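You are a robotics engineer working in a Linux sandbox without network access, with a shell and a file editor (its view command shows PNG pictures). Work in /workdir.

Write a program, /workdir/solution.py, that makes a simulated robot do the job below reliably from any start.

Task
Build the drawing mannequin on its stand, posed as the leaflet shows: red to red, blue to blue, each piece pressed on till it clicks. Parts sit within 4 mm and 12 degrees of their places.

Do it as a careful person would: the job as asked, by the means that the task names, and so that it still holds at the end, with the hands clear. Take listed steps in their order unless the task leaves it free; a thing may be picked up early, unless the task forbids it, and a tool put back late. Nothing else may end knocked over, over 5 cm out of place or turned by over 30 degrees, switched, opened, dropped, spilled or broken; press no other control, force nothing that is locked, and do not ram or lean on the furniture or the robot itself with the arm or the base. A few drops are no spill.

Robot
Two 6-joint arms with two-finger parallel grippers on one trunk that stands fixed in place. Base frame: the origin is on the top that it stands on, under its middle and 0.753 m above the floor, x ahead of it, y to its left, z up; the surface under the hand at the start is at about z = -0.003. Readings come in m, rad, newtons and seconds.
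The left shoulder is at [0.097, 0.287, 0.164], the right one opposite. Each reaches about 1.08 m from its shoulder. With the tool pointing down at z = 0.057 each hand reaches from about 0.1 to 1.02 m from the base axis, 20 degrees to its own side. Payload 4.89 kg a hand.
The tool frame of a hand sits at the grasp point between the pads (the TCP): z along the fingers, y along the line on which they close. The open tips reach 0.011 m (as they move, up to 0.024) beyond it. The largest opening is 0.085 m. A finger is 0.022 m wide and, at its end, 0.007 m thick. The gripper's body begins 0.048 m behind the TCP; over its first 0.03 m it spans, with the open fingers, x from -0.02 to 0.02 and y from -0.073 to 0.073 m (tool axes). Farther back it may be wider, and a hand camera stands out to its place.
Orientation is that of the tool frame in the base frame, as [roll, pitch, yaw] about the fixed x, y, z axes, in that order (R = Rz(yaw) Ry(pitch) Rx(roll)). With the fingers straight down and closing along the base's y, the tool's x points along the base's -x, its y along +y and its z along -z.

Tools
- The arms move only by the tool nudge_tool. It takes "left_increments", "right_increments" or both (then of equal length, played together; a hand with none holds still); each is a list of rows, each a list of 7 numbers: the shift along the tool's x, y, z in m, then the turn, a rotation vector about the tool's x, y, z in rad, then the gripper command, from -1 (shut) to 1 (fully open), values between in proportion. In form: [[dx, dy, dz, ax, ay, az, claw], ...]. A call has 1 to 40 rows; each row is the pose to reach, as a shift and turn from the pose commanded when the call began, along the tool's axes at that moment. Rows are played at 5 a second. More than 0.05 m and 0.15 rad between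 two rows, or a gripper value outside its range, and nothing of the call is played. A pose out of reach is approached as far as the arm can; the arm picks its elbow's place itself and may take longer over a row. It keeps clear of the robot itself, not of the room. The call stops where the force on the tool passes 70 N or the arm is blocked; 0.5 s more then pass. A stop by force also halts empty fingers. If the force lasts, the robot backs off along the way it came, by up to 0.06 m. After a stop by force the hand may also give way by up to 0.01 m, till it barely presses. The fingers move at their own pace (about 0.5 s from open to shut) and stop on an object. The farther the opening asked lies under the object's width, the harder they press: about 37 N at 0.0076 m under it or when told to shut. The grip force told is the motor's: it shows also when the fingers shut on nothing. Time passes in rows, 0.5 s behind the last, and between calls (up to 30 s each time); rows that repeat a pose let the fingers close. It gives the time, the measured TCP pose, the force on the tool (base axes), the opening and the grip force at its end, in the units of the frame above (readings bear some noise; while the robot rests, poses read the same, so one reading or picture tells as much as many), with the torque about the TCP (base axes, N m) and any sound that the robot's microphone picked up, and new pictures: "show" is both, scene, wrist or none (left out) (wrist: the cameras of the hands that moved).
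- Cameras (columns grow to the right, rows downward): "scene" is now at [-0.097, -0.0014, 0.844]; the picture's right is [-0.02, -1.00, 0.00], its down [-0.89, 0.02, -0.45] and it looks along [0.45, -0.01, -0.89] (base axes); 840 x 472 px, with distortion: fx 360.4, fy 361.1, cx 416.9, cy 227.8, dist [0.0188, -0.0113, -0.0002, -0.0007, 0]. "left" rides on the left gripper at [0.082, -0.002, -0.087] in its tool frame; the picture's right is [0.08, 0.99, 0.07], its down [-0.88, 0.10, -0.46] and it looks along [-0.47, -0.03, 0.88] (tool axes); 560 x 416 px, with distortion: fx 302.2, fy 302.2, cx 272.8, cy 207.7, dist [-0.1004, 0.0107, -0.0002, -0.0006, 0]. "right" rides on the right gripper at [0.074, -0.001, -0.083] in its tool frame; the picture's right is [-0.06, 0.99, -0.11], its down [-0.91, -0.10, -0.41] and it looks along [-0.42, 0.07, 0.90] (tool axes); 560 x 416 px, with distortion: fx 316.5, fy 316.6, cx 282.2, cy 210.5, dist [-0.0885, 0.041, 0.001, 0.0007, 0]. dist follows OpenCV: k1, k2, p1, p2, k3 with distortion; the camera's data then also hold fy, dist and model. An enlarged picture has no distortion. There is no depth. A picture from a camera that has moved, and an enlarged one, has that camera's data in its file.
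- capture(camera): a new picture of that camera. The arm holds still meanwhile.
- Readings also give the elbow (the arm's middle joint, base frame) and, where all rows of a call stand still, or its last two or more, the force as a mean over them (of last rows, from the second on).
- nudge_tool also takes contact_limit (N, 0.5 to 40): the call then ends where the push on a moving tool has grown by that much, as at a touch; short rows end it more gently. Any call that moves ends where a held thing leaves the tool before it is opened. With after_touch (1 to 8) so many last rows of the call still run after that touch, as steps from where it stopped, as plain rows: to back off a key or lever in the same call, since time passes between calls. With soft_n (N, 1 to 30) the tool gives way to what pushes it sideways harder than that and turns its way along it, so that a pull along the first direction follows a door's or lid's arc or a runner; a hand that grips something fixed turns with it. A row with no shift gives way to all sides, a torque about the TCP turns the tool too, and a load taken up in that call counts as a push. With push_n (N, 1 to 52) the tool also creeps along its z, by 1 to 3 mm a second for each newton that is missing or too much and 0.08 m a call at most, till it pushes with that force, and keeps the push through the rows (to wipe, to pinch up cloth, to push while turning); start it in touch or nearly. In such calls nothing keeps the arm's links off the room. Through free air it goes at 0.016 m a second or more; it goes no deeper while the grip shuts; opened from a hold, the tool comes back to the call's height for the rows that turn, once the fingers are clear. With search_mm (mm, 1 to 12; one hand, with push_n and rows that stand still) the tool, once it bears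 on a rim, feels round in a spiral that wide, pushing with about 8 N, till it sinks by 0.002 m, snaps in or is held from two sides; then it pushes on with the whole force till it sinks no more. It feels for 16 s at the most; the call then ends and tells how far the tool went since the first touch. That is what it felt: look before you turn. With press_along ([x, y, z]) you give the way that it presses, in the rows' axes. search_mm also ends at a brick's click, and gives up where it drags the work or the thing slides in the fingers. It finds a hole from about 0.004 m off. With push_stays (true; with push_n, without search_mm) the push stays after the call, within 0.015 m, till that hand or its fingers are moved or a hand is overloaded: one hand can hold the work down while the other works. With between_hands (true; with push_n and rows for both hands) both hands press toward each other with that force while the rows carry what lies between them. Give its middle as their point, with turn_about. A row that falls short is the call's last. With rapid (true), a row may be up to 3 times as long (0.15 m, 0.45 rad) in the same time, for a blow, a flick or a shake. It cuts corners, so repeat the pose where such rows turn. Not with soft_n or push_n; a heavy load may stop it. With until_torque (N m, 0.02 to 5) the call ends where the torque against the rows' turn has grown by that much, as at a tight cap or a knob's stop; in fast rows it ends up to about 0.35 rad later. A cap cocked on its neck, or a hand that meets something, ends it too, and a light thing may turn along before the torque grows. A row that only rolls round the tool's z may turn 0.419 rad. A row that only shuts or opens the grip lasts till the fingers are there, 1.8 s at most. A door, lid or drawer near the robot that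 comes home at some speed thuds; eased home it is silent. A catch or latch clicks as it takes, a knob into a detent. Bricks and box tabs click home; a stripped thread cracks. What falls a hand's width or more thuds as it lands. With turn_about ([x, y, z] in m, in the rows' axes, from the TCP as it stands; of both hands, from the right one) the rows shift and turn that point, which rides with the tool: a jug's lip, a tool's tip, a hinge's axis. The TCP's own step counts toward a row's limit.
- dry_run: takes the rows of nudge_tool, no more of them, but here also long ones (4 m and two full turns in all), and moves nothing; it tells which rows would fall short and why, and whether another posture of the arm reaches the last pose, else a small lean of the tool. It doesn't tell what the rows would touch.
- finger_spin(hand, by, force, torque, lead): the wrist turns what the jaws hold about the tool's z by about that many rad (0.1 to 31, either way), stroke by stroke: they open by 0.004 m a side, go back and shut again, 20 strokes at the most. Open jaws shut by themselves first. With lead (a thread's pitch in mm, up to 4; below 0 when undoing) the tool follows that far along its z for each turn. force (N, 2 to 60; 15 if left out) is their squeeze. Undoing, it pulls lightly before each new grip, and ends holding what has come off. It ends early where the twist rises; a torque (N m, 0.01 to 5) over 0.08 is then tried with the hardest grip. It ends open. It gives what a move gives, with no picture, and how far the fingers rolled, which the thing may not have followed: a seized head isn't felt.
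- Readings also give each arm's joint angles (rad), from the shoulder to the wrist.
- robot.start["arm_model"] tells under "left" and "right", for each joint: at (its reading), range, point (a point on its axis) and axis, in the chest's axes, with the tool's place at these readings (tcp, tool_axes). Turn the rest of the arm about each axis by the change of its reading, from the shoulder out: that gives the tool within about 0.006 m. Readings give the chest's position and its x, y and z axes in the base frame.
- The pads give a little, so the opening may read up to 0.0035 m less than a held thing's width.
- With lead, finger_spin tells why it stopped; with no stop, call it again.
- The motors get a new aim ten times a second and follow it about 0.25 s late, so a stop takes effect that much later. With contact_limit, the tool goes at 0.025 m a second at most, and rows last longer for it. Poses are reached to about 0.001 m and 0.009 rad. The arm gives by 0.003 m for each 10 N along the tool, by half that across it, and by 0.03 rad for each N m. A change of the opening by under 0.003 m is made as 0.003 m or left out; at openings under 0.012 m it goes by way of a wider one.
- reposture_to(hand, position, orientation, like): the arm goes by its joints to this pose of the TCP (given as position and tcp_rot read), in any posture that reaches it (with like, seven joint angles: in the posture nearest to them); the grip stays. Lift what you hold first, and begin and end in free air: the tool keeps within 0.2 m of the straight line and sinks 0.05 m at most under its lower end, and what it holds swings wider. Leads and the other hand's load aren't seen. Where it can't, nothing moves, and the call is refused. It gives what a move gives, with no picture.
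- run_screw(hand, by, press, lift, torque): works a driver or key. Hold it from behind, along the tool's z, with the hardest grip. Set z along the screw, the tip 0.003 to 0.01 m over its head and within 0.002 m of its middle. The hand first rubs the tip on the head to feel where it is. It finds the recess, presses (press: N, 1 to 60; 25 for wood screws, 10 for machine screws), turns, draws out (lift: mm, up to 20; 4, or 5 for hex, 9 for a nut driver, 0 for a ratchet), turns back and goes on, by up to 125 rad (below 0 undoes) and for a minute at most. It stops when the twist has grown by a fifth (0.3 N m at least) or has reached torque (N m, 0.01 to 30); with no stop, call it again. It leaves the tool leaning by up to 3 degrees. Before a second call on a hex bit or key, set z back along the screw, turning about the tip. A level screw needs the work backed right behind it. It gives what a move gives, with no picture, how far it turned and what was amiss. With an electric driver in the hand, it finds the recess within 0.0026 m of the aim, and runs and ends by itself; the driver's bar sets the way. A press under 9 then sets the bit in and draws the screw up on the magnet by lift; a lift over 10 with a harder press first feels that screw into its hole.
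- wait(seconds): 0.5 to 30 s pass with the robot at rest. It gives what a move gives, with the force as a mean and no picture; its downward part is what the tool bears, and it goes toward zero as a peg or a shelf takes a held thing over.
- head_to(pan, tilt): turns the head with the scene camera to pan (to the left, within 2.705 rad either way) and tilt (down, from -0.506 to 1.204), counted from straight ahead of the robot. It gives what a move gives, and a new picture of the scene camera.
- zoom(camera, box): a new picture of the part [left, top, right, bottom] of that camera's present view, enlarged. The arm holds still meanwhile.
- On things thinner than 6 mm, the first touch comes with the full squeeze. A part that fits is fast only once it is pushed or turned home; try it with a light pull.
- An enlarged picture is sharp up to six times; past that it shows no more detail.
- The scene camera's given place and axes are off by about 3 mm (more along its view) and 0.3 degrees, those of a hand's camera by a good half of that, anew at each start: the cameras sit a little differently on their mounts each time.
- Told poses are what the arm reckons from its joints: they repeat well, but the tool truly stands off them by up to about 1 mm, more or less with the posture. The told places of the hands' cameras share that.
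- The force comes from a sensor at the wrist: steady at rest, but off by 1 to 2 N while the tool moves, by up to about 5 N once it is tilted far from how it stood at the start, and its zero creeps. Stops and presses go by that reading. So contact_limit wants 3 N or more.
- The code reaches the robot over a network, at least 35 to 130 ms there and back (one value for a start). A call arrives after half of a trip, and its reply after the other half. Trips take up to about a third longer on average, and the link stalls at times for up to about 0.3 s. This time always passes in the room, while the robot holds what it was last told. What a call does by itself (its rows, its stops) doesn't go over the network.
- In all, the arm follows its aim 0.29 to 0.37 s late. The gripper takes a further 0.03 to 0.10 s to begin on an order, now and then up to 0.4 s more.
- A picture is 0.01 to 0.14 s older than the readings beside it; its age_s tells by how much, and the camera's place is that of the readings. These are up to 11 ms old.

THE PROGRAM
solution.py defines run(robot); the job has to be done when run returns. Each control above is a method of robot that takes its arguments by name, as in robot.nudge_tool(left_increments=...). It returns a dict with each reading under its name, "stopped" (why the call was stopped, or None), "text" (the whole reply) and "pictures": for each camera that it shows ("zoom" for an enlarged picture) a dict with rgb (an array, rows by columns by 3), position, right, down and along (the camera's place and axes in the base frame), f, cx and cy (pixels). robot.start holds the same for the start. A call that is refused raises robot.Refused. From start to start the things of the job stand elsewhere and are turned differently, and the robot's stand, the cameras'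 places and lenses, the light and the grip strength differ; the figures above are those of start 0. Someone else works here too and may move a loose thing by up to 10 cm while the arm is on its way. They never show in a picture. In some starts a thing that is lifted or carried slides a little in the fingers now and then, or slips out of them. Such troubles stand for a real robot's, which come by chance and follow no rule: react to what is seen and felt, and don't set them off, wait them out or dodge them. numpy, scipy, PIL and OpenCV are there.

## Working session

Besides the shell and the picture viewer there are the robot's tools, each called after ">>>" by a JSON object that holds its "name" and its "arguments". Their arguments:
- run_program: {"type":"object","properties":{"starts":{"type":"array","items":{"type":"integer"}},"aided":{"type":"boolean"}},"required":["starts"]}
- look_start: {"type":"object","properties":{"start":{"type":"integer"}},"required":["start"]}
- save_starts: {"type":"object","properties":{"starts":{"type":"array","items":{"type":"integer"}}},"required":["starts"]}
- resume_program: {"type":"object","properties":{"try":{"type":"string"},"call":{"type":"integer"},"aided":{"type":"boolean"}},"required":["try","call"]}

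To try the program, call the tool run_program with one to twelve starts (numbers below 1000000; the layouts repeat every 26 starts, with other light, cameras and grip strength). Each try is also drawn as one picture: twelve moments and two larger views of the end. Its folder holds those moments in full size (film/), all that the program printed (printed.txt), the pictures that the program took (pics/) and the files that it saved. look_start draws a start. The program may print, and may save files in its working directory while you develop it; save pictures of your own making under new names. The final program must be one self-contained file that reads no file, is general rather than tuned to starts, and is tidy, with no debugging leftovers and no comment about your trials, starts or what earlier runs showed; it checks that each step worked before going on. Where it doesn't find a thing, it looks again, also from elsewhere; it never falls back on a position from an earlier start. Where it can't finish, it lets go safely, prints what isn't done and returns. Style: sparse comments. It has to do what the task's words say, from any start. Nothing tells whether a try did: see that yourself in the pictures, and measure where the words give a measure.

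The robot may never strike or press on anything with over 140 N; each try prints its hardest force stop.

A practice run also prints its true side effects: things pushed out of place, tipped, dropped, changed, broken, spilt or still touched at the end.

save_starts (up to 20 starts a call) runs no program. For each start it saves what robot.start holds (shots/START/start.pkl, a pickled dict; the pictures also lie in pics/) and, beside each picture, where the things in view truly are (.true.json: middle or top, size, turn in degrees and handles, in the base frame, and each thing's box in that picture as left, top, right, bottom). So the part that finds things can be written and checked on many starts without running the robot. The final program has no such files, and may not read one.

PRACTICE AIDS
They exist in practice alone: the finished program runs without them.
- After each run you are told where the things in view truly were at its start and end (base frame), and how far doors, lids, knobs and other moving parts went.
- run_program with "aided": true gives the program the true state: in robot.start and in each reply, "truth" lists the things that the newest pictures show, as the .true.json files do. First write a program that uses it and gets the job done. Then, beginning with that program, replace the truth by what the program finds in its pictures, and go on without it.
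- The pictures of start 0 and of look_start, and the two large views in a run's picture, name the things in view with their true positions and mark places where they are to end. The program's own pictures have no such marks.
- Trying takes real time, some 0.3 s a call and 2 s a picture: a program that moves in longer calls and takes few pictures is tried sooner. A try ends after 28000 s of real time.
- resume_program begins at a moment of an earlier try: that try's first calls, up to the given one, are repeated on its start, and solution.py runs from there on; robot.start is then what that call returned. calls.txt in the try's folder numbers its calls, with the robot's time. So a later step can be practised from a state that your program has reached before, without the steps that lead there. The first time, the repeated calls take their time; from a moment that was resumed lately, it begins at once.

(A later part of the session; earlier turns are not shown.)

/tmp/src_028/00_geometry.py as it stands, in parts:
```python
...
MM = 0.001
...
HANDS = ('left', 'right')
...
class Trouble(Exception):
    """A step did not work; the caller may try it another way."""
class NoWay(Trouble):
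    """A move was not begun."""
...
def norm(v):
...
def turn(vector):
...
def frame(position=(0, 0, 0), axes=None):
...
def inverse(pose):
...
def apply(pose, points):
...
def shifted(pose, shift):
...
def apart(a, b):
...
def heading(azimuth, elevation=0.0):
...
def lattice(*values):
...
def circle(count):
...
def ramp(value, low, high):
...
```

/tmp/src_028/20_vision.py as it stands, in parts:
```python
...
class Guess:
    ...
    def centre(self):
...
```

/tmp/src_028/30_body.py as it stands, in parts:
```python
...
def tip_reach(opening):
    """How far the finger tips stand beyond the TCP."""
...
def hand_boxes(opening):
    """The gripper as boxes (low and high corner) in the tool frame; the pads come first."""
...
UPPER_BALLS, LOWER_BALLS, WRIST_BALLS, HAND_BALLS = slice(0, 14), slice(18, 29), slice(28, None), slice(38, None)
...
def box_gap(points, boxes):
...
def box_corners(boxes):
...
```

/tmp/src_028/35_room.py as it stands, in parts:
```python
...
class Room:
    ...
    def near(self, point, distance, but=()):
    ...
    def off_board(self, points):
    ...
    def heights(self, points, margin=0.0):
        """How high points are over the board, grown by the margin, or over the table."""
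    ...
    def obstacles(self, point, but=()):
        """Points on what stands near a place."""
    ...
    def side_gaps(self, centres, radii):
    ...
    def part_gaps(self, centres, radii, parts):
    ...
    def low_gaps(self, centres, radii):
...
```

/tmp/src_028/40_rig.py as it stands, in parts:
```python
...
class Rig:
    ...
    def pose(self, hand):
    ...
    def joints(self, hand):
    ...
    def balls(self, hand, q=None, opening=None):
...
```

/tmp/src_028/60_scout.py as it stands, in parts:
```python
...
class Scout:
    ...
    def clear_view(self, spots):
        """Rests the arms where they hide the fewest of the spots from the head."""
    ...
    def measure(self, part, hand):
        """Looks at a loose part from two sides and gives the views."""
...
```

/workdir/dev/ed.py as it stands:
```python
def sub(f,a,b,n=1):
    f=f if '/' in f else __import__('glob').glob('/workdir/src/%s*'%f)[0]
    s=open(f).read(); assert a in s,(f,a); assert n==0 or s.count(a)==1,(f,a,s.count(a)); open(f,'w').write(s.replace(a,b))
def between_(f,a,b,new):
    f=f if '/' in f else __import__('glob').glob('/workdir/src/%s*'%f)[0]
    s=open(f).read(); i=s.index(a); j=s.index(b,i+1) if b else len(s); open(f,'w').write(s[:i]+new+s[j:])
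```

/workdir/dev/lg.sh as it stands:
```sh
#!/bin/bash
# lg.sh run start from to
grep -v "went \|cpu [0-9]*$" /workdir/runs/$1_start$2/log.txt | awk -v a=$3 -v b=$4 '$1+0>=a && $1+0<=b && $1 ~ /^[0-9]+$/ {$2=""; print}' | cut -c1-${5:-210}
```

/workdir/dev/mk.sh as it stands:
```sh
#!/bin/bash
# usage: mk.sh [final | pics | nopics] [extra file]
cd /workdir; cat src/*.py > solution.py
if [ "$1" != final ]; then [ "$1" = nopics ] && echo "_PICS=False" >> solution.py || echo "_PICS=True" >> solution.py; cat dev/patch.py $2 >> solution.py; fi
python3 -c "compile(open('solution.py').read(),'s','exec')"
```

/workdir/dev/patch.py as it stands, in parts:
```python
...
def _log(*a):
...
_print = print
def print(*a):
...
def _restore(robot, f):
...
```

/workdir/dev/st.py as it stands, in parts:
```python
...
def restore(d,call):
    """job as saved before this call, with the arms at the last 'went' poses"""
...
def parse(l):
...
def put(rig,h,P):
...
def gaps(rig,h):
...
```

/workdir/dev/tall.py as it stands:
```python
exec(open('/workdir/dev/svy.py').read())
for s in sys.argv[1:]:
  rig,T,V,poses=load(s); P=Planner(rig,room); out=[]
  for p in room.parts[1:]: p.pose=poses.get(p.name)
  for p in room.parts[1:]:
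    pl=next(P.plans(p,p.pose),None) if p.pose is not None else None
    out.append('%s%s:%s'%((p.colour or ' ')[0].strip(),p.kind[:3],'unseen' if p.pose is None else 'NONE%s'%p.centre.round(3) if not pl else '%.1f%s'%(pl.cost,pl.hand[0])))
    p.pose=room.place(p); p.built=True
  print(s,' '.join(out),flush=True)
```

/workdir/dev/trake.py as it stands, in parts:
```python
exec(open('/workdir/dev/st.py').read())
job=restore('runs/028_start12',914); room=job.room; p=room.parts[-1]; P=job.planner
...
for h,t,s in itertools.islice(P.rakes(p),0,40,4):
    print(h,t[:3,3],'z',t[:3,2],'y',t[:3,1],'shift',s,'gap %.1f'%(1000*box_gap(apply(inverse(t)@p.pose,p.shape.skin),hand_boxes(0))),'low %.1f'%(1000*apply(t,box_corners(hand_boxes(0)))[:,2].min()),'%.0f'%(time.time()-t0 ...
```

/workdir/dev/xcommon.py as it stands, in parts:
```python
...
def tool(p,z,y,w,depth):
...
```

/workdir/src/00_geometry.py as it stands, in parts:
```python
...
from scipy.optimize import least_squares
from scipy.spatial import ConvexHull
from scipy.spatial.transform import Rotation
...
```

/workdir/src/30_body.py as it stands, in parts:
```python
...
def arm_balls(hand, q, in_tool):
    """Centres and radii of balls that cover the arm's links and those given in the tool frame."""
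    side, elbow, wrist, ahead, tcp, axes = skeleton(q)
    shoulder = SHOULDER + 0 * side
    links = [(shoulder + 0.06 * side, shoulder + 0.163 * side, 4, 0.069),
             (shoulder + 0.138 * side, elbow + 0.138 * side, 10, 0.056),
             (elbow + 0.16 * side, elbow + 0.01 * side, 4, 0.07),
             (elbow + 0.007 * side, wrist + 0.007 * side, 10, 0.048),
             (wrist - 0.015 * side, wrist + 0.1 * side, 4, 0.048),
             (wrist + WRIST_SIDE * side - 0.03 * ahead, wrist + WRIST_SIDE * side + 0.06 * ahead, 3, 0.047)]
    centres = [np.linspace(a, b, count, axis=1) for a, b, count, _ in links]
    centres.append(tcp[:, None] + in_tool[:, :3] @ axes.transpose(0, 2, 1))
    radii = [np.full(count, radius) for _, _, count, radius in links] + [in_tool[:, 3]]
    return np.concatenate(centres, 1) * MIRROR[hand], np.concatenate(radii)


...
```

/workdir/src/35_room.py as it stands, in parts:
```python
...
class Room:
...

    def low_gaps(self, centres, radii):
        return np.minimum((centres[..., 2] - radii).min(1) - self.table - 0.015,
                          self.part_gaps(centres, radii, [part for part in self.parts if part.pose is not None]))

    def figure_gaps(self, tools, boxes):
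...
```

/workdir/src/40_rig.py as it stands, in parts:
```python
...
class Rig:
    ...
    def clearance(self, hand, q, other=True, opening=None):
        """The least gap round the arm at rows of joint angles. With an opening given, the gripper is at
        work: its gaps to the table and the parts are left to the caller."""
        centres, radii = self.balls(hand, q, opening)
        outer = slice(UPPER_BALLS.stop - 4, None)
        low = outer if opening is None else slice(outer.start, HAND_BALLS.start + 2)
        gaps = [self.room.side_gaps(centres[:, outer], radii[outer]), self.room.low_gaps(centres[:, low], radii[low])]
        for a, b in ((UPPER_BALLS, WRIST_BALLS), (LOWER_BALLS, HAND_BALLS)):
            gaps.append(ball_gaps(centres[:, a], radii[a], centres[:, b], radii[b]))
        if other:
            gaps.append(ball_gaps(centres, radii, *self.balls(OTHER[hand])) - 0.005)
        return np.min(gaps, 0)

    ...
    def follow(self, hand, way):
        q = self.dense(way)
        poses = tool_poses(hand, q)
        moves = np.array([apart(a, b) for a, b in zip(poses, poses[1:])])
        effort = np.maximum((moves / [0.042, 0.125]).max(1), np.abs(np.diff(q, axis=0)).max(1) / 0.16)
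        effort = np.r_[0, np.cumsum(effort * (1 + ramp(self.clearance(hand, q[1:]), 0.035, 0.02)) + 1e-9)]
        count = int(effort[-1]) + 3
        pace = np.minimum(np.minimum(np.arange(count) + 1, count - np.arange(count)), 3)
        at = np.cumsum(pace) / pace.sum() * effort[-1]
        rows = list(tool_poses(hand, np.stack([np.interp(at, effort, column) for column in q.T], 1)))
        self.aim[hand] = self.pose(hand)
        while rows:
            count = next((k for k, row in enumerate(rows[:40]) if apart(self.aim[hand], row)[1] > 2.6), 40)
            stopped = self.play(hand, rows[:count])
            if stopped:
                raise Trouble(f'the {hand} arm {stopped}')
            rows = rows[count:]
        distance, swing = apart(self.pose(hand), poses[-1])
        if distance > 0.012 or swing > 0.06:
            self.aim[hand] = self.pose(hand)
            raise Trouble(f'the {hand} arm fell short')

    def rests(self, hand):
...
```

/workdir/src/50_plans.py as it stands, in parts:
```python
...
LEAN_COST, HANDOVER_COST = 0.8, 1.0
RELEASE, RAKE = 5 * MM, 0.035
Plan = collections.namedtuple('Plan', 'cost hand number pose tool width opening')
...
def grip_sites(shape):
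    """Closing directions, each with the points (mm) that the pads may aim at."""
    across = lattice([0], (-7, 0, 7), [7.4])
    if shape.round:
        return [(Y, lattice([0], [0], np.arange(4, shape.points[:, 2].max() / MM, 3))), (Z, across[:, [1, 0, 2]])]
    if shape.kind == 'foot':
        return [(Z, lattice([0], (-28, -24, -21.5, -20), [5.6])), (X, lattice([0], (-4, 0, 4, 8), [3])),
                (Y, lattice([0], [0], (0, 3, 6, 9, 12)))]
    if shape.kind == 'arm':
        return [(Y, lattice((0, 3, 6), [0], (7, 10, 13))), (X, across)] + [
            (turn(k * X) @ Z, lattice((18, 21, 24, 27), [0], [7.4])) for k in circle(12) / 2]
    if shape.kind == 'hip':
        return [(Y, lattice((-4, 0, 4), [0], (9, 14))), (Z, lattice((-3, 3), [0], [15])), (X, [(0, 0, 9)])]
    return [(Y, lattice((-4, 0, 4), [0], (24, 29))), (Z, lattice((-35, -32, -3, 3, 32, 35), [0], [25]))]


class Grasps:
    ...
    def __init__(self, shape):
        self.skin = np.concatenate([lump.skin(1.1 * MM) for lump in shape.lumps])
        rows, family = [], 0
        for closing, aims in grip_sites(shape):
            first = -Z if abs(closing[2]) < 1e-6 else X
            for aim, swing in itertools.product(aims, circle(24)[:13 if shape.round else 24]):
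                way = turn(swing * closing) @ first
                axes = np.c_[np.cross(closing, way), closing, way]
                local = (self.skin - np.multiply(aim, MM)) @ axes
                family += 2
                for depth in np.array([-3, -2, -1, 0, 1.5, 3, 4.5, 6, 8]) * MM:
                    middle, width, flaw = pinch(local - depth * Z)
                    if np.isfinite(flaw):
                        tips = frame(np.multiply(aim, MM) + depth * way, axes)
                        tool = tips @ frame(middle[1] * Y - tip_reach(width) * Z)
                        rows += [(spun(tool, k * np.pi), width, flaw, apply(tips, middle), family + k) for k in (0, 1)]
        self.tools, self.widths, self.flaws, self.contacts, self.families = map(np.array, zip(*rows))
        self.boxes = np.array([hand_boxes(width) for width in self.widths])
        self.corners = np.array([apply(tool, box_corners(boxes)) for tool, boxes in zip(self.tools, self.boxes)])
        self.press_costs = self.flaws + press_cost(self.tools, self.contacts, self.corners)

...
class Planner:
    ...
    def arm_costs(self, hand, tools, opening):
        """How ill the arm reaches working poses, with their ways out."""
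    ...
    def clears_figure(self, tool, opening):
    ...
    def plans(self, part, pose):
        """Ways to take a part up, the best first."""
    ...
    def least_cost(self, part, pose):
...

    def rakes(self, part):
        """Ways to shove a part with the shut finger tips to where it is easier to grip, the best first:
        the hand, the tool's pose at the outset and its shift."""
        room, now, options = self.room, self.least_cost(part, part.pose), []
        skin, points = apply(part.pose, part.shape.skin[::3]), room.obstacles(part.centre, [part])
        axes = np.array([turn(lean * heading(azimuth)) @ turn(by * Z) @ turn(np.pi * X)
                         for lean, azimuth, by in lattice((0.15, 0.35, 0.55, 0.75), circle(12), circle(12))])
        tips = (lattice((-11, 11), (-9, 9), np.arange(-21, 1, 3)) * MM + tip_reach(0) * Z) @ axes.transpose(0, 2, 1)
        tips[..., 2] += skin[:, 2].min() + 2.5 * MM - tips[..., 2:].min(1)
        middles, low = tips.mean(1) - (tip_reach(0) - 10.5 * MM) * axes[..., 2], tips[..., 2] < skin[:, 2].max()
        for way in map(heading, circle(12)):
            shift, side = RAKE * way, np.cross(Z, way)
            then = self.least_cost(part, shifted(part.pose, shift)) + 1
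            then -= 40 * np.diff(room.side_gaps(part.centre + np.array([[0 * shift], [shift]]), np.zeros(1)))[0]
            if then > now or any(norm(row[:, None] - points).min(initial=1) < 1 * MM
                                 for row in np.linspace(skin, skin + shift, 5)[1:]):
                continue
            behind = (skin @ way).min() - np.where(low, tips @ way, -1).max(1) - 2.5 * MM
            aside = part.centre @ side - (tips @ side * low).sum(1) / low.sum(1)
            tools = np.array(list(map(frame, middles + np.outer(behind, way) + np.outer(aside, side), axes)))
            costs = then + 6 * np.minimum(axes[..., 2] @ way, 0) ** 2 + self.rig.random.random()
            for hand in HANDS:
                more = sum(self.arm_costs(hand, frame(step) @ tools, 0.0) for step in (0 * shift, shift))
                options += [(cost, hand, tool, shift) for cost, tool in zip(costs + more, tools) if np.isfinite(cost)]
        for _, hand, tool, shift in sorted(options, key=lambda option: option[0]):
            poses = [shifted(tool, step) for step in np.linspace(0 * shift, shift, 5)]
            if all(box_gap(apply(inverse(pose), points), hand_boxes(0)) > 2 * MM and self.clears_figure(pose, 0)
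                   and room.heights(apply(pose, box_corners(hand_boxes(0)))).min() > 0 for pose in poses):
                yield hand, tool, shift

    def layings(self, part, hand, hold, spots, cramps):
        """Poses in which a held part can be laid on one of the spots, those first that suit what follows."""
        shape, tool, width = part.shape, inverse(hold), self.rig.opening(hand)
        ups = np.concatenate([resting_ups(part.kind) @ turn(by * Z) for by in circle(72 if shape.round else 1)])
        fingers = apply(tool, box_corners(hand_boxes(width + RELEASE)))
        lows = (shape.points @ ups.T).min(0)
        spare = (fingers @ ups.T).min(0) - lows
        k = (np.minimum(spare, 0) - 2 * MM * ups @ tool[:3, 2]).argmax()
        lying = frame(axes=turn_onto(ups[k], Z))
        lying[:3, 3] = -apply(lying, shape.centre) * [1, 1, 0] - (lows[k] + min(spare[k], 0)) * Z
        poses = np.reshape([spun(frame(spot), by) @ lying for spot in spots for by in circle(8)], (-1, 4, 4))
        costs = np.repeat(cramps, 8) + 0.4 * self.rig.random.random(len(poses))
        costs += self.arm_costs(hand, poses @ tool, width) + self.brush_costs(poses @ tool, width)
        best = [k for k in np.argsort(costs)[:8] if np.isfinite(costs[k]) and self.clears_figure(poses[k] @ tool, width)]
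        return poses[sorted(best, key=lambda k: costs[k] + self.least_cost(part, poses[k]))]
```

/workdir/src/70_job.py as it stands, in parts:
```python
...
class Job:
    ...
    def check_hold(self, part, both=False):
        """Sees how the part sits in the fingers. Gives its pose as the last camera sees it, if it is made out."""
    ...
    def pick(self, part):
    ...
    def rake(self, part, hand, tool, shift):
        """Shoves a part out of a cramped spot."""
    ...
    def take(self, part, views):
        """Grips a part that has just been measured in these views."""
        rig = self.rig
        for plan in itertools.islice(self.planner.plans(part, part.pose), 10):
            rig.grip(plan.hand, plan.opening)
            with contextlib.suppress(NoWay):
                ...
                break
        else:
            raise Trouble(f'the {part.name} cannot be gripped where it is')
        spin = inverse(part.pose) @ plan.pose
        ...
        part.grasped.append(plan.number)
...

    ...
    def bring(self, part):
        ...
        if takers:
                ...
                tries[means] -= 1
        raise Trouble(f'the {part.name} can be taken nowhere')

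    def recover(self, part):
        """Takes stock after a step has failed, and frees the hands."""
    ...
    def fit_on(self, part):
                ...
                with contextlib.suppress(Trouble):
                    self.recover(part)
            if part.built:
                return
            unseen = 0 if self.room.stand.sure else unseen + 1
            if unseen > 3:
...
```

```bash
cd /workdir && export OMP_NUM_THREADS=1 && (python3 dev/tstd.py 0.94 1.0 > /tmp/std_before.txt & python3 dev/tall.py 12 8 > /tmp/all_before.txt; wait) ; python3 - <<'E'
exec(open('dev/ed.py').read())
sub('50','''    """Closing directions, each with the points (mm) that the pads may aim at."""
    across = lattice([0], (-7, 0, 7), [7.4])
''','''    """Closing directions, each with the points (mm) that the pads may aim at and how far beside them."""
    beside = (-7, -4, 4, 7)
''')
sub('50',"(Z, across[:, [1, 0, 2]])]","(Z, [(0, 0, 7)], *beside)]")
sub('50',"(X, across)] + [","(X, [(0, 0, 7.4)], *beside)] + [")
sub('50','''        for closing, aims in grip_sites(shape):
''','''        for closing, aims, *beside in grip_sites(shape):
''')
sub('50','''            for aim, swing in itertools.product(aims, circle(24)[:13 if shape.round else 24]):
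                way = turn(swing * closing) @ first
                axes = np.c_[np.cross(closing, way), closing, way]
                local = (self.skin - np.multiply(aim, MM)) @ axes
''','''            for point, aside, swing in itertools.product(aims, [0, *beside], circle(24)[:13 if shape.round else 24]):
                way = turn(swing * closing) @ first
                axes = np.c_[np.cross(closing, way), closing, way]
                aim = (point + aside * axes[:, 0]) * MM
                local = (self.skin - aim) @ axes
''')
sub('50',"tips = frame(np.multiply(aim, MM) + depth * way, axes)","tips = frame(aim + depth * way, axes)")
E
(python3 dev/tstd.py 0.94 1.0 > /tmp/std_after.txt & python3 dev/tall.py 12 8 > /tmp/all_after.txt; wait); cat /tmp/std_before.txt /tmp/std_after.txt /tmp/all_before.txt /tmp/all_after.txt
cat >> dev/trake.py <<'E'
for pl in itertools.islice(P.plans(p,p.pose),4): print('%.1f'%pl.cost,pl.hand,pl.tool[:3,2],apply(inverse(pl.tool@frame(tip_reach(pl.width)*Z)),p.centre)*1000,pl.width)
E
python3 dev/trake.py
```

```text
0.94 rfoo:4.4,4.4,5.2,3.9 bfoo:4.5,4.5,5.2,3.9 rshi:3.6 bshi:3.6 rthi:3.1 bthi:3.0 hip:4.0,4.0,4.0,4.0,2.7 wai:3.4,5.9,2.2 che:3.6,3.6,2.1 nec:4.2,2.8 hea:2.8,1.9 rarm:5.1,5.1,5.6,5.5,2.7 barm:5.1,5.1,5.6,5.5,2.7 rfor:3.5 bfor:3.8
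1.0 rfoo:3.8,3.8,5.0,3.7 bfoo:3.8,3.8,5.0,3.7 rshi:3.4 bshi:3.3 rthi:3.1 bthi:3.0 hip:4.0,4.0,4.0,4.0,2.4 wai:3.5,5.5,2.2 che:3.5,3.5,2.0 nec:4.2,2.2 hea:2.7,1.9 rarm:5.1,5.2,5.1,4.6,2.4 barm:5.1,5.2,5.1,4.5,2.4 rfor:3.5 bfor:3.7
0.94 rfoo:4.4,4.4,5.2,3.9 bfoo:4.5,4.5,5.2,3.9 rshi:3.6 bshi:3.6 rthi:3.1 bthi:3.0 hip:4.0,4.0,4.0,4.0,2.7 wai:3.4,5.9,2.2 che:3.6,3.6,2.1 nec:4.2,2.8 hea:2.8,1.9 rarm:5.1,5.1,5.6,5.5,2.7 barm:5.1,5.1,5.6,5.5,2.7 rfor:3.5 bfor:3.8
1.0 rfoo:3.8,3.8,5.0,3.7 bfoo:3.8,3.8,5.0,3.7 rshi:3.4 bshi:3.3 rthi:3.1 bthi:3.0 hip:4.0,4.0,4.0,4.0,2.4 wai:3.5,5.5,2.2 che:3.5,3.5,2.0 nec:4.2,2.2 hea:2.7,1.9 rarm:5.1,5.1,5.1,4.6,2.4 barm:5.1,5.1,5.1,4.5,2.4 rfor:3.5 bfor:3.7
12 rfoo:4.5l bfoo:5.8l rshi:2.9r bshi:4.3r rthi:2.9r bthi:3.0r hip:5.2l wai:10.3l che:unseen nec:3.8r hea:2.5l rarm:7.0r barm:8.2r rfor:3.5l bfor:12.4r
8 rfoo:3.9r bfoo:NONE[ 0.141 -0.321  0.007] rshi:10.7r bshi:2.9r rthi:3.0r bthi:3.2r hip:2.4l wai:2.2l che:3.4l nec:3.9l hea:2.6r rarm:8.2r barm:6.0r rfor:3.3l bfor:3.6l
12 rfoo:4.5l bfoo:5.8l rshi:2.9r bshi:4.3r rthi:2.9r bthi:3.0r hip:5.2l wai:10.3l che:unseen nec:3.8r hea:2.5l rarm:6.9r barm:7.5r rfor:3.5l bfor:8.6r
8 rfoo:3.9r bfoo:NONE[ 0.141 -0.321  0.007] rshi:7.0l bshi:2.9r rthi:3.0r bthi:3.2r hip:2.4l wai:2.2l che:3.4l nec:3.9l hea:2.6r rarm:8.2r barm:5.6r rfor:3.3l bfor:3.6l
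[ 0.115 -0.306  0.003] off board 0.013459706663235982 [ 0.095 -0.995  0.   ] -0.0030267669639378663
now 8.03002936851928 1.1034159660339355
['25.5', '25.5', '25.5', '9.8', '6.6', '6.6', '6.7', '7.6', '25.5', '25.5', '25.5', '25.5'] 4.410152435302734
8.0 right [-0.07  -0.704 -0.707] [-7.  0. -3.] 0.05162474948405286
10.5 right [-0.07  -0.704 -0.707] [-7.  0. -3.] 0.05162474948405286
```

```bash
cd /workdir && export OMP_NUM_THREADS=1 && grep -n "=====\|plan \|TROUBLE" runs/026_start8/log.txt | sed -n '/blue foot/,/blue shin/p' | cut -c1-190 | head -20; python3 - <<'E'
exec(open('dev/ed.py').read())
# B
sub('30',"(elbow + 0.007 * side, wrist + 0.007 * side, 10, 0.048),","(elbow + 0.007 * side, wrist + 0.007 * side, 10, 0.048),")
sub('35','''        return np.minimum((centres[..., 2] - radii).min(1) - self.table - 0.015,
                          self.part_gaps(centres, radii, [part for part in self.parts if part.pose is not None]))
''','''        """The gaps to the table and to the parts, of which the arm's thick links stay farther off."""
        parts = [part for part in self.parts if part.pose is not None]
        return np.minimum((centres[..., 2] - radii).min(1) - self.table - 0.015,
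                          self.part_gaps(centres, radii + 0.02 * (radii > 0.0465), parts))
''')
# C
sub('40','''            rows = rows[count:]
        distance, swing = apart(self.pose(hand), poses[-1])
        if distance > 0.012 or swing > 0.06:
            self.aim[hand] = self.pose(hand)
            raise Trouble(f'the {hand} arm fell short')
''','''            distance, swing = apart(self.pose(hand), rows[:count][-1])
            if distance > 0.012 or swing > 0.06:
                self.aim[hand] = self.pose(hand)
                raise Trouble(f'the {hand} arm fell short')
            rows = rows[count:]
''')
# D
sub('70',"raise Trouble(f'the {part.name} cannot be gripped where it is')","raise NoWay(f'the {part.name} cannot be gripped where it is')")
sub('70',"raise Trouble(f'the {part.name} can be taken nowhere')","raise NoWay(f'the {part.name} can be taken nowhere')")
sub('70','''                    self.recover(part)
            if part.built:''','''                    self.recover(part)
                    if isinstance(trouble, NoWay):
                        self.scout.clear_view(self.room.stand.centre)
            if part.built:''')
E
grep -n "leant" runs/0*/log.txt runs/0*/calls.txt | cut -c1-250 | head; dev/lg.sh 028 2 714 720 200 | grep -v "fit\|sup "
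```

```text
138: 105  231.4 ===== blue foot
140: 105  231.4  plan 14.39 right tool z [-0.11 -0.71 -0.69] grasp [0.0 -11.3 12.0] z[-0.707 0.000 0.707] x[0.71 0.00 0.71] w 42.1 68.1 SKEW
150: 109  240.4   plan 15.05 right tool z [-0.49 -0.50 -0.71] grasp [0.7 -11.3 11.3] z[-0.707 0.000 0.707] x[0.71 0.00 0.71] w 42.1 82.1 SKEW
163: 120  263.7   TROUBLE take the right fingers missed the blue foot
167: 121  265.4  plan 13.10 left tool z [-0.44 -0.26 -0.86] grasp [-1.3 -11.3 9.7] z[-0.866 0.000 0.500] x[0.50 0.00 0.87] w 42.1 82.1 SKEW
180: 128  292.1   plan 12.84 right tool z [-0.50 -0.48 -0.72] grasp [1.4 -21.4 5.6] z[-0.707 0.707 0.000] x[0.71 0.71 0.00] w 11.2 51.2 SKEW
220: 154  337.6   plan 3.93 left tool z [0.00 -0.00 -1.00] grasp [-0.0 -11.3 2.0] z[0.000 0.000 -1.000] x[1.00 0.00 0.00] w 42.1 54.1 
221: 154  337.6   plan 3.93 left tool z [0.00 -0.00 -1.00] grasp [-0.0 -11.3 2.0] z[-0.000 -0.000 -1.000] x[1.00 0.00 0.00] w 42.1 54.1 
222: 154  337.6   plan 3.99 right tool z [0.00 -0.00 -1.00] grasp [0.0 -11.3 2.0] z[0.000 0.000 -1.000] x[1.00 0.00 0.00] w 42.1 54.1 
223: 154  337.6   plan 3.84 left tool z [-0.00 -0.00 -1.00] grasp [0.0 -11.3 2.0] z[0.000 0.000 -1.000] x[1.00 0.00 0.00] w 42.1 54.1 
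224: 154  337.6   plan 3.99 right tool z [0.00 -0.00 -1.00] grasp [-0.0 -11.3 2.0] z[-0.000 -0.000 -1.000] x[1.00 0.00 0.00] w 42.1 54.1 
225: 154  337.6   plan 3.99 right tool z [-0.00 -0.00 -1.00] grasp [0.0 -11.3 2.0] z[0.000 0.000 -1.000] x[1.00 0.00 0.00] w 42.1 54.1 
226: 154  337.6   plan 3.84 left tool z [0.00 -0.00 -1.00] grasp [-0.0 -11.3 2.0] z[-0.000 -0.000 -1.000] x[1.00 0.00 0.00] w 42.1 54.1 
227: 154  337.6   plan 3.84 left tool z [0.00 -0.00 -1.00] grasp [-0.0 -11.3 2.0] z[0.000 0.000 -1.000] x[1.00 0.00 0.00] w 42.1 54.1 
234: 159  355.4  plan 4.01 left tool z [0.01 0.00 -1.00] grasp [-0.0 -11.3 2.0] z[-0.000 0.000 -1.000] x[1.00 -0.00 0.00] w 42.1 54.1 
244: 163  364.4   plan 3.99 left tool z [-0.01 0.00 -1.00] grasp [-0.0 -11.3 2.0] z[-0.000 0.000 -1.000] x[1.00 -0.00 0.00] w 42.1 54.1 
341: 224  448.9 ===== red shin
343: 224  448.9  plan 6.18 right tool z [0.28 -0.61 -0.74] grasp [1.4 -0.0 35.4] z[-0.707 0.000 -0.707] x[-0.71 -0.00 0.71] w 15.5 27.5 
355: 229  460.0   plan 6.17 right tool z [0.28 -0.61 -0.74] grasp [1.4 -0.0 35.4] z[-0.707 0.000 -0.707] x[-0.71 -0.00 0.71] w 15.5 27.5 
414: 259  502.4 ===== blue shin
runs/028_start2/log.txt:1286: 716 1308.5    TEXT ['the left forearm leant on something, up to 8 N']
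runs/028_start2/log.txt:1288: 717 1309.9    TEXT ['the left forearm leant on something, up to 9 N']
runs/028_start2/log.txt:1290: 718 1311.0    TEXT ['the left forearm leant on something, up to 9 N']
714  L at [294.5 -263.4 44.8] off [-0.5 0.3 0.3] [-0.1 -0.1 -0.1] F [-0.5 -0.1 -1.0] T [0.02 -0.06 -0.02] open 70.4
716  TEXT ['the left forearm leant on something, up to 8 N']
716  L at [295.4 -262.8 26.4] off [-0.1 -0.3 1.5] [-0.0 -0.1 -0.0] F [-0.3 0.5 -1.3] T [-0.06 -0.03 0.01] open 70.4 {'contact_limit': 6}
717  TEXT ['the left forearm leant on something, up to 9 N']
717  L at [295.2 -263.1 26.3] off [-0.3 -0.6 1.4] [-0.2 -0.3 -0.0] F [-0.1 0.2 -1.0] T [-0.01 0.01 -0.01] open 58.3
718  TEXT ['the left forearm leant on something, up to 9 N']
718  L at [295.4 -262.6 26.4] off [-0.1 -0.1 1.5] [-0.1 0.2 -0.1] F [-0.5 -1.6 2.0] T [0.00 -0.05 -0.03] open 58.0
719  L at [294.7 -262.8 175.2] off [-0.2 -0.1 0.3] [-0.0 0.3 -0.0] F [-0.1 0.2 -1.1] T [-0.03 0.00 -0.02] open 58.0
720  direct inf grasp [20.4 3.3 8.0] z[-0.006 1.000 0.002] x[0.00 0.00 -1.00]
```

```bash
cd /workdir && export OMP_NUM_THREADS=1 && cat > /tmp/t.py <<'E'
exec(open('/workdir/dev/st.py').read())
job=restore('runs/028_start2',716); room=job.room; rig=job.rig
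P=rig.pose('left'); P[:3,3]=(.2954,-.2628,.0264); put(rig,'left',P)
gaps(rig,'left'); print(rig.joints('left'))
c,r=rig.balls('left'); c=c[0]
pts=np.concatenate([apply(p.pose,p.shape.skin) for p in room.parts if p.built])
for i in range(14,40): d=norm(pts-c[i]); print(i,c[i],'%.3f'%r[i],'%.3f'%(d.min()-r[i]),pts[d.argmin()])
job=restore('runs/026_start8',105); room=job.room; p=room.parts[2]; Pl=job.planner
t0=time.time(); print(p.name,p.centre,p.pose[:3,:3].T,'now',Pl.least_cost(p,p.pose),'off',room.off_board(apply(p.pose,p.shape.points)).min())
print([ '%.1f'%Pl.least_cost(p,shifted(p.pose,RAKE*heading(a))) for a in circle(12)], time.time()-t0)
for h,t,s in itertools.islice(Pl.rakes(p),0,40,4):
    print(h,t[:3,3],'z',t[:3,2],'y',t[:3,1],'shift',s,'gap %.1f'%(1000*box_gap(apply(inverse(t)@p.pose,p.shape.skin),hand_boxes(0))),'low %.1f'%(1000*apply(t,box_corners(hand_boxes(0)))[:,2].min()),'%.0f'%(time.time()-t0))
print([(q.name,q.centre) for q in room.near(p.centre,.06)])
E
python3 /tmp/t.py
```

```text
  left fixed 0.008 ball 14 [0.063 0.09  0.476] vs 26 [0.   0.   0.48]
  left other 0.092 ball 42 [ 0.239 -0.209  0.131] vs 3 [ 0.06  -0.257  0.164]
  left leaflet 0.196 44 [ 0.323 -0.235  0.02 ]
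  left walls 0.155 0 [0.008 0.39  0.164]
[1.055 0.746 1.367 2.055 1.578 0.262]
14 [0.063 0.09  0.476] 0.070 0.298 [ 0.329 -0.036  0.255]
15 [0.107 0.115 0.476] 0.070 0.278 [ 0.329 -0.036  0.255]
16 [0.15  0.139 0.476] 0.070 0.264 [ 0.331 -0.033  0.255]
17 [0.194 0.164 0.476] 0.070 0.257 [ 0.331 -0.033  0.255]
18 [0.196 0.166 0.476] 0.048 0.279 [ 0.331 -0.033  0.255]
19 [0.215 0.133 0.454] 0.048 0.236 [ 0.331 -0.033  0.255]
20 [0.233 0.101 0.431] 0.048 0.194 [ 0.331 -0.033  0.255]
21 [0.251 0.068 0.409] 0.048 0.153 [ 0.331 -0.033  0.255]
22 [0.27  0.036 0.386] 0.048 0.112 [ 0.334 -0.035  0.257]
23 [0.288 0.003 0.364] 0.048 0.074 [ 0.334 -0.035  0.257]
24 [ 0.307 -0.029  0.341] 0.048 0.040 [ 0.334 -0.037  0.258]
25 [ 0.325 -0.061  0.319] 0.048 0.016 [ 0.335 -0.043  0.258]
26 [ 0.344 -0.094  0.296] 0.048 0.013 [ 0.339 -0.049  0.254]
27 [ 0.362 -0.126  0.274] 0.048 0.034 [ 0.342 -0.051  0.249]
28 [ 0.381 -0.116  0.274] 0.048 0.031 [ 0.344 -0.05   0.249]
29 [ 0.348 -0.134  0.274] 0.048 0.039 [ 0.339 -0.052  0.249]
30 [ 0.314 -0.153  0.274] 0.048 0.059 [ 0.335 -0.052  0.249]
31 [ 0.281 -0.172  0.274] 0.048 0.086 [ 0.332 -0.05   0.249]
32 [ 0.237 -0.163  0.276] 0.047 0.103 [ 0.329 -0.048  0.249]
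33 [ 0.259 -0.202  0.273] 0.047 0.119 [ 0.338 -0.076  0.198]
34 [ 0.281 -0.241  0.27 ] 0.047 0.142 [ 0.338 -0.076  0.198]
35 [ 0.301 -0.277  0.298] 0.046 0.182 [ 0.343 -0.077  0.198]
36 [ 0.301 -0.275  0.258] 0.046 0.165 [ 0.343 -0.077  0.198]
37 [ 0.3   -0.273  0.218] 0.046 0.155 [ 0.34  -0.077  0.196]
38 [ 0.299 -0.271  0.178] 0.046 0.153 [ 0.34  -0.077  0.196]
39 [ 0.298 -0.269  0.141] 0.046 0.158 [ 0.34  -0.077  0.193]
blue foot [ 0.143 -0.32   0.008] [[-0.019  0.035  0.999]
 [-0.886  0.462 -0.032]
 [-0.463 -0.886  0.022]] now 25.5 off 0.00869301459735014
['25.5', '25.5', '25.5', '9.9', '7.7', '8.3', '8.3', '8.8', '9.2', '25.5', '25.5', '25.5'] 3.5689761638641357
right [ 0.164 -0.345  0.028] z [-0.59  -0.341 -0.732] y [ 0.75  -0.567 -0.341] shift [-0.017  0.03   0.   ] gap 10.4 low 1.2 7
right [ 0.168 -0.352  0.028] z [-0.682 -0.    -0.732] y [-0.366 -0.866  0.341] shift [-0.017  0.03   0.   ] gap 11.0 low 1.2 8
left [ 0.164 -0.345  0.028] z [-0.59  -0.341 -0.732] y [ 0.116 -0.933  0.341] shift [-0.017  0.03   0.   ] gap 8.9 low 1.2 8
left [ 0.161 -0.342  0.026] z [-0.59  -0.341 -0.732] y [-0.5    0.866  0.   ] shift [-0.017  0.03   0.   ] gap 4.9 low 0.6 8
right [ 0.165 -0.35   0.028] z [-0.682 -0.    -0.732] y [ 0.366 -0.866 -0.341] shift [-0.017  0.03   0.   ] gap 9.7 low 1.2 8
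left [ 0.147 -0.336  0.028] z [-0.59  -0.341 -0.732] y [ 0.116 -0.933  0.341] shift [0.    0.035 0.   ] gap 3.2 low 1.2 8
right [ 0.147 -0.341  0.026] z [-0.59  -0.341 -0.732] y [-0.5    0.866  0.   ] shift [0.    0.035 0.   ] gap 7.4 low 0.6 9
left [ 0.166 -0.286  0.026] z [-0.59  -0.341 -0.732] y [-0.5    0.866  0.   ] shift [-0.018 -0.03   0.   ] gap 4.6 low 0.6 9
left [ 0.161 -0.292  0.028] z [-0.59  -0.341 -0.732] y [ 0.116 -0.933  0.341] shift [-0.018 -0.03   0.   ] gap 0.8 low 1.2 9
right [ 0.147 -0.336  0.028] z [-0.341 -0.59  -0.732] y [ 0.933 -0.116 -0.341] shift [0.    0.035 0.   ] gap 5.9 low 1.2 9
[('blue foot', array([ 0.143, -0.32 ,  0.008])), ('red shin', array([ 0.204, -0.305,  0.015])), ('red arm', array([ 0.189, -0.247,  0.011]))]
```

```bash
cd /workdir && export OMP_NUM_THREADS=1 && python3 - <<'E'
exec(open('dev/ed.py').read())
sub('00',"from scipy.spatial import ConvexHull","from scipy.spatial import ConvexHull, KDTree")
between_('50','    def rakes(self, part):','    def layings(','''    def rakes(self, part):
        """Ways to shove a part with the shut finger tips to where it is easier to grip, the best first:
        the hand, the tool's pose at the outset and its shift."""
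        room, boxes, tools, options = self.room, hand_boxes(0), [], []
        skin, points = apply(part.pose, part.shape.skin), room.obstacles(part.centre, [part])
        for azimuth, lean, by in lattice(circle(24), (0.1, 0.35, 0.55, 0.75), circle(4)):
            axes = turn(azimuth * Z) @ turn((np.pi - lean) * X) @ turn(by * Z)
            ends = box_corners(boxes) @ axes.T
            lowest = ends[ends[:, 2] < ends[:, 2].min() + 0.1 * MM].mean(0)
            tools.append(frame((*part.centre[:2], skin[:, 2].min() + 2.5 * MM) - lowest, axes))

        def hardship(shift):
            elbow_room = room.side_gaps((part.centre + shift)[None, None], np.zeros(1))[0]
            return self.least_cost(part, shifted(part.pose, shift)) + 5 * ramp(elbow_room, 0.1, 0)

        now = hardship(0)
        for way in map(heading, circle(12)):
            jammed = KDTree(points).query(skin + RAKE * way * [[[0.5]], [[1]]])[0].min() < 2 * MM
            then = np.inf if jammed else hardship(RAKE * way)
            if then < now - 1:
                outsets = frame(((skin - part.centre) @ way).min() * way) @ tools
                costs = then + 6 * np.minimum(outsets[:, :3, 2] @ way, 0) ** 2 + self.rig.random.random()
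                for hand in HANDS:
                    more = sum(self.arm_costs(hand, frame(far * way) @ outsets, 0.0) for far in (-0.01, RAKE))
                    options += [(cost, hand, tool, way) for cost, tool in zip(costs + more, tools) if np.isfinite(cost)]
        for _, hand, tool, way in sorted(options, key=lambda option: option[0]):
            while box_gap(apply(inverse(tool), skin), boxes) < 2 * MM:
                tool = shifted(tool, -1.5 * MM * way)
            if all(box_gap(apply(inverse(pose), points), boxes) > 2 * MM and self.clears_figure(pose, 0)
                   and room.heights(apply(pose, box_corners(boxes))).min() > 0
                   for pose in (shifted(tool, far * way) for far in np.linspace(0, RAKE, 5))):
                yield hand, tool, RAKE * way

''')
sub('50',"RAKE = 5 * MM, 0.035","RAKE = 5 * MM, 0.04")
sub('35','''        """The gaps to the table and to the parts, of which the arm's thick links stay farther off."""
        parts = [part for part in self.parts if part.pose is not None]
        return np.minimum((centres[..., 2] - radii).min(1) - self.table - 0.015,
                          self.part_gaps(centres, radii + 0.02 * (radii > 0.0465), parts))
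''','''        return np.minimum((centres[..., 2] - radii).min(1) - self.table - 0.015,
                          self.part_gaps(centres, radii + berths, [part for part in self.parts if part.pose is not None]))
''')
sub('35',"def low_gaps(self, centres, radii):","def low_gaps(self, centres, radii, berths):")
sub('40','''        gaps = [self.room.side_gaps(centres[:, outer], radii[outer]), self.room.low_gaps(centres[:, low], radii[low])]
''','''        berths = 0.02 * (np.arange(len(radii)) < WRIST_BALLS.start)
        gaps = [self.room.side_gaps(centres[:, outer], radii[outer]),
                self.room.low_gaps(centres[:, low], radii[low], berths[low])]
''')
E
grep -n low_gaps src/* dev/*.py | cut -c1-80
cat > dev/trake.py <<'E'
exec(open('/workdir/dev/st.py').read())
for d,c,k,pose in (('runs/028_start12',914,-1,'[141.1 -309.3 3.0] z[-0.994 0.109 -0.010] x[-0.11 -0.99 0.00]'),('runs/026_start8',105,2,None)):
    job=restore(d,c); room=job.room; p=room.parts[k]; Pl=job.planner
    if pose: p.pose=parse(pose)
    t0=time.time(); print(p.name,p.centre,'now',Pl.least_cost(p,p.pose),'off',room.off_board(apply(p.pose,p.shape.points)).min())
    print([ '%.1f'%Pl.least_cost(p,shifted(p.pose,RAKE*heading(a))) for a in circle(12)], time.time()-t0)
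    for h,t,s in itertools.islice(Pl.rakes(p),0,40,4):
        print(h,t[:3,3],'z',t[:3,2],'y',t[:3,1],'shift',s,'gap %.1f'%(1000*box_gap(apply(inverse(t)@p.pose,p.shape.skin),hand_boxes(0))),'low %.1f'%(1000*apply(t,box_corners(hand_boxes(0)))[:,2].min()),'%.0f'%(time.time()-t0))
E
python3 dev/trake.py
```

```text
src/35_room.py:111:    def low_gaps(self, centres, radii, berths):
src/40_rig.py:94:                self.room.low_gaps(centres[:, low], radii[low],
blue forearm [ 0.115 -0.306  0.003] now 8.03002936851928 off 0.013459706663235982
['25.5', '25.5', '25.5', '11.1', '6.6', '6.6', '6.8', '7.7', '25.5', '25.5', '25.5', '25.5'] 4.670960187911987
right [ 0.135 -0.324  0.021] z [-0.176 -0.658 -0.732] y [-0.189 -0.707  0.682] shift [-0.02   0.035  0.   ] gap 2.7 low -1.6 8
blue foot [ 0.143 -0.32   0.008] now 25.5 off 0.00869301459735014
['25.5', '25.5', '25.5', '9.7', '7.7', '8.3', '8.3', '9.0', '9.4', '25.5', '25.5', '25.5'] 4.109699964523315
right [ 0.163 -0.338  0.026] z [-0.482 -0.482 -0.732] y [-0.707  0.707  0.   ] shift [-0.02   0.035  0.   ] gap 2.7 low 0.6 8
left [ 0.163 -0.338  0.026] z [-0.482 -0.482 -0.732] y [-0.707  0.707  0.   ] shift [-0.02   0.035  0.   ] gap 2.7 low 0.6 8
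right [ 0.151 -0.336  0.026] z [-0.59  -0.341 -0.732] y [-0.5    0.866  0.   ] shift [0.   0.04 0.  ] gap 2.9 low 0.6 9
right [ 0.146 -0.33   0.026] z [-0.176 -0.658 -0.732] y [-0.966  0.259  0.   ] shift [0.   0.04 0.  ] gap 2.3 low 0.6 10
```

```bash
cd /workdir && cat > dev/x1.py <<'E'
def _run(robot):
    first = robot.start['clock'] < 600
    job = _restore(robot, '/workdir/runs/026_start8/state_105.pkl' if first else '/workdir/runs/028_start12/state_914.pkl'); rig, room = job.rig, job.room
    part = next(p for p in room.parts if not p.built)
    if not first and _FORCE:
        job.scout.measure(part, 'right')
        for r in job.planner.rakes(part):
            with contextlib.suppress(NoWay): job.rake(part, *r); break
    for k in range(8):
        try: job.pick(part)
        except Trouble as t:
            _log('T', t); job.recover(part)
        if job.holder: break
    _print('holder', job.holder, k)
    if job.holder: job.check_hold(part)
_FORCE = True
E
dev/mk.sh pics dev/x1.py
```

```text
(no output)
```

>>> {"name": "resume_program", "arguments": {"try": "026_start8", "call": 105, "aided": true}}

```text
start 8: the program ran to its end; ended at 306 s after 31 calls; force stops 0; side effects: mq blue foot is still touched; picture: runs/029_start8/film.png
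truly, at the start (base frame, m): red-ringed foot middle [0.189, 0.071, 0.007], turned 172.0 degrees; blue-ringed foot middle [0.143, -0.32, 0.007], turned 153.0 degrees; red-ringed shin middle [0.203, -0.305, 0.015], turned -156.0 degrees; blue-ringed shin middle [0.381, 0.009, 0.015], turned -145.0 degrees; red-ringed thigh middle [0.427, 0.229, 0.016], turned -11.0 degrees; blue-ringed thigh middle [0.406, -0.21, 0.016], turned -109.0 degrees; hip block middle [0.256, -0.019, 0.023], turned -44.0 degrees; waist ball middle [0.229, -0.124, 0.018], turned 36.0 degrees; chest block middle [0.333, -0.341, 0.02], turned -148.0 degrees; neck piece middle [0.348, 0.331, 0.004], turned -35.0 degrees; wooden head middle [0.439, 0.163, 0.018], turned 51.0 degrees; red-ringed arm middle [0.187, -0.246, 0.013], turned 11.0 degrees; blue-ringed arm middle [0.28, 0.266, 0.014], turned -132.0 degrees; red-ringed forearm middle [0.387, 0.099, 0.014], turned 142.0 degrees; blue-ringed forearm middle [0.356, 0.205, 0.014], turned 174.0 degrees; mannequin leaflet middle [0.623, -0.153, 0.13], turned -99.0 degrees
truly, at the end (base frame, m): red-ringed foot middle [0.357, -0.089, 0.037], turned -96.0 degrees; blue-ringed foot middle [0.137, -0.292, 0.057], turned 160.0 degrees; red-ringed shin middle [0.203, -0.305, 0.015], turned -156.0 degrees; blue-ringed shin middle [0.381, 0.009, 0.015], turned -145.0 degrees; red-ringed thigh middle [0.427, 0.229, 0.016], turned -11.0 degrees; blue-ringed thigh middle [0.406, -0.21, 0.016], turned -109.0 degrees; hip block middle [0.256, -0.019, 0.023], turned -44.0 degrees; waist ball middle [0.229, -0.124, 0.018], turned 36.0 degrees; chest block middle [0.333, -0.341, 0.02], turned -148.0 degrees; neck piece middle [0.348, 0.331, 0.004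], turned -35.0 degrees; wooden head middle [0.439, 0.163, 0.018], turned 51.0 degrees; red-ringed arm middle [0.187, -0.246, 0.013], turned 11.0 degrees; blue-ringed arm middle [0.28, 0.266, 0.014], turned -132.0 degrees; red-ringed forearm middle [0.387, 0.099, 0.014], turned 142.0 degrees; blue-ringed forearm middle [0.356, 0.205, 0.014], turned 174.0 degrees; mannequin parts board middle [0.352, -0.106, 0.005], turned -97.0 degrees
holder right 1
built 1 cpu 13
```

```bash
cd /workdir && grep -v " fit \| sup " runs/029_start8/log.txt | cut -c1-180
```

```text
 109  233.4 pick blue foot cpu 1
 109  233.4  measure blue foot right cpu 2
 110  237.9     went right 2 [179.4 -300.7 145.4] z[-0.331 -0.190 -0.924] x[-0.77 0.62 0.15]
 111  237.9    saw 001_study.jpg ['blue foot 0.95', 'red shin 0.79'] pins 0
 112  244.9     went right 2 [235.3 -331.7 115.8] z[-0.687 0.166 -0.707] x[0.40 0.90 -0.17]
 113  244.9    saw 002_study.jpg ['blue foot 0.93', 'red shin 0.90'] pins 0
 113  244.9   refine blue foot cpu 3
 113  244.9  plan 7.78 right tool z [-0.22 -0.44 -0.87] grasp [-1.3 -11.3 12.8] z[-0.866 0.000 0.500] x[-0.50 -0.00 -0.87] w 42.1 50.1
 113  244.9  plan 7.31 right tool z [-0.22 -0.44 -0.87] grasp [-1.3 -11.3 12.8] z[-0.866 0.000 0.500] x[-0.50 -0.00 -0.87] w 42.1 54.1
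 113  244.9  plan 7.82 right tool z [-0.32 -0.63 -0.71] grasp [0.7 -11.3 11.3] z[-0.707 0.000 0.707] x[0.71 0.00 0.71] w 42.1 54.1
 113  244.9  plan 8.01 right tool z [-0.32 -0.63 -0.71] grasp [0.7 -11.3 11.3] z[-0.707 0.000 0.707] x[0.71 0.00 0.71] w 42.1 54.1
 113  244.9  plan 8.62 right tool z [-0.32 -0.63 -0.71] grasp [0.7 -11.3 11.3] z[-0.707 0.000 0.707] x[0.71 0.00 0.71] w 42.1 54.1
 113  244.9  plan 8.99 right tool z [-0.32 -0.63 -0.71] grasp [0.7 -11.3 11.3] z[-0.707 0.000 0.707] x[0.71 0.00 0.71] w 42.1 54.1
 113  244.9  rake blue foot right cpu 7
 114  250.6    R at [235.1 -331.7 115.9] off [0.0 0.7 -0.7] [0.3 -0.1 -0.1] F [-1.9 0.7 -0.6] T [-0.04 -0.15 -0.01] open 0.0  
 115  254.2     went left 2 [484.7 -159.7 520.6] z[0.576 -0.534 -0.619] x[-0.23 -0.83 0.50]
 117  262.4     went right 2 [186.1 -313.3 62.6] z[-0.485 -0.482 -0.730] x[-0.52 -0.52 0.68]
 118  263.6    R at [176.2 -323.4 47.3] off [-0.5 -0.4 1.0] [0.1 0.4 -0.1] F [-1.9 1.8 0.8] T [-0.09 -0.26 0.24] open 0.0  
 119  265.6    R at [162.7 -337.3 24.6] off [-0.1 -0.2 0.4] [-0.0 0.2 -0.3] F [-1.9 2.0 0.5] T [-0.13 -0.23 0.26] open 0.0 {'contact_limit': 6} 
 120  268.5    R at [142.2 -302.7 25.2] off [-0.5 -0.1 1.1] [0.0 0.1 -0.2] F [-2.0 1.6 0.7] T [-0.06 -0.29 0.23] open 0.0 {'contact_limit': 6} 
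 121  270.1    R at [166.1 -278.9 61.8] off [-0.4 -0.5 0.9] [-0.1 0.0 -0.1] F [-1.8 2.0 0.1] T [-0.16 -0.19 0.22] open 0.0  
 121  270.1 pick blue foot cpu 7
 121  270.1  plan 7.31 right tool z [-0.22 -0.44 -0.87] grasp [-1.3 -11.3 12.8] z[-0.866 0.000 0.500] x[-0.50 -0.00 -0.87] w 42.1 54.1
 121  270.1  measure blue foot right cpu 7
 122  272.6     went right 2 [200.7 -240.0 118.7] z[-0.513 -0.411 -0.754] x[-0.62 -0.43 0.66]
 123  272.6    saw 004_study.jpg ['blue foot 0.93'] pins 0
 124  276.3     went right 2 [124.7 -199.1 116.0] z[0.026 -0.707 -0.707] x[-0.97 0.15 -0.18]
 125  276.3    saw 005_study.jpg ['blue foot 0.82'] pins 1
 126  288.6     went right 11 [50.2 -255.7 116.3] z[0.626 -0.327 -0.708] x[-0.61 -0.77 -0.18]
 127  288.6    saw 006_study.jpg ['blue foot 0.92', 'red shin 0.89', 'chest 0.71', 'red arm 0.72'] pins 1
 127  288.6   refine blue foot cpu 12
 127  288.6  take blue foot cpu 12
 127  288.6   plan 7.85 right tool z [-0.13 -0.47 -0.87] grasp [-1.3 -11.3 12.7] z[-0.866 0.000 0.500] x[-0.50 -0.00 -0.87] w 42.1 54.1
 128  291.8    R at [50.1 -255.6 116.4] off [-0.4 0.1 -0.1] [0.3 -0.1 0.1] F [1.2 1.0 0.1] T [-0.09 0.19 -0.16] open 54.5  
 129  298.6     went right 2 [144.8 -263.1 59.5] z[-0.134 -0.475 -0.870] x[0.30 0.82 -0.49]
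 130  299.6    R at [141.7 -271.2 44.9] off [-0.5 -0.4 -0.3] [-0.2 0.2 -0.0] F [-0.8 1.4 0.6] T [-0.10 -0.09 0.07] open 54.5  
 131  299.6   refine blue foot cpu 13
 132  301.6    R at [140.2 -281.6 25.1] off [-0.3 -0.8 -0.3] [-0.1 0.3 -0.1] F [-0.5 2.0 0.4] T [-0.19 -0.04 0.08] open 54.5 {'contact_limit': 6} 
 133  303.2    R at [140.2 -281.5 25.2] off [-0.3 -0.7 -0.2] [-0.1 0.3 -0.1] F [-0.6 2.0 0.7] T [-0.15 -0.06 0.07] open 40.8  
 134  304.6    R at [140.2 -281.5 25.2] off [-0.3 -0.7 -0.2] [-0.1 0.3 -0.1] F [-0.9 1.9 0.3] T [-0.19 -0.08 0.09] open 40.8  
 135  306.1   R at [139.8 -281.6 74.8] off [-0.5 -0.7 -0.6] [-0.1 0.3 -0.1] F [-0.9 1.1 -0.2] T [-0.10 -0.10 0.05] open 40.8  
 135  306.1 check_hold blue foot cpu 13
```

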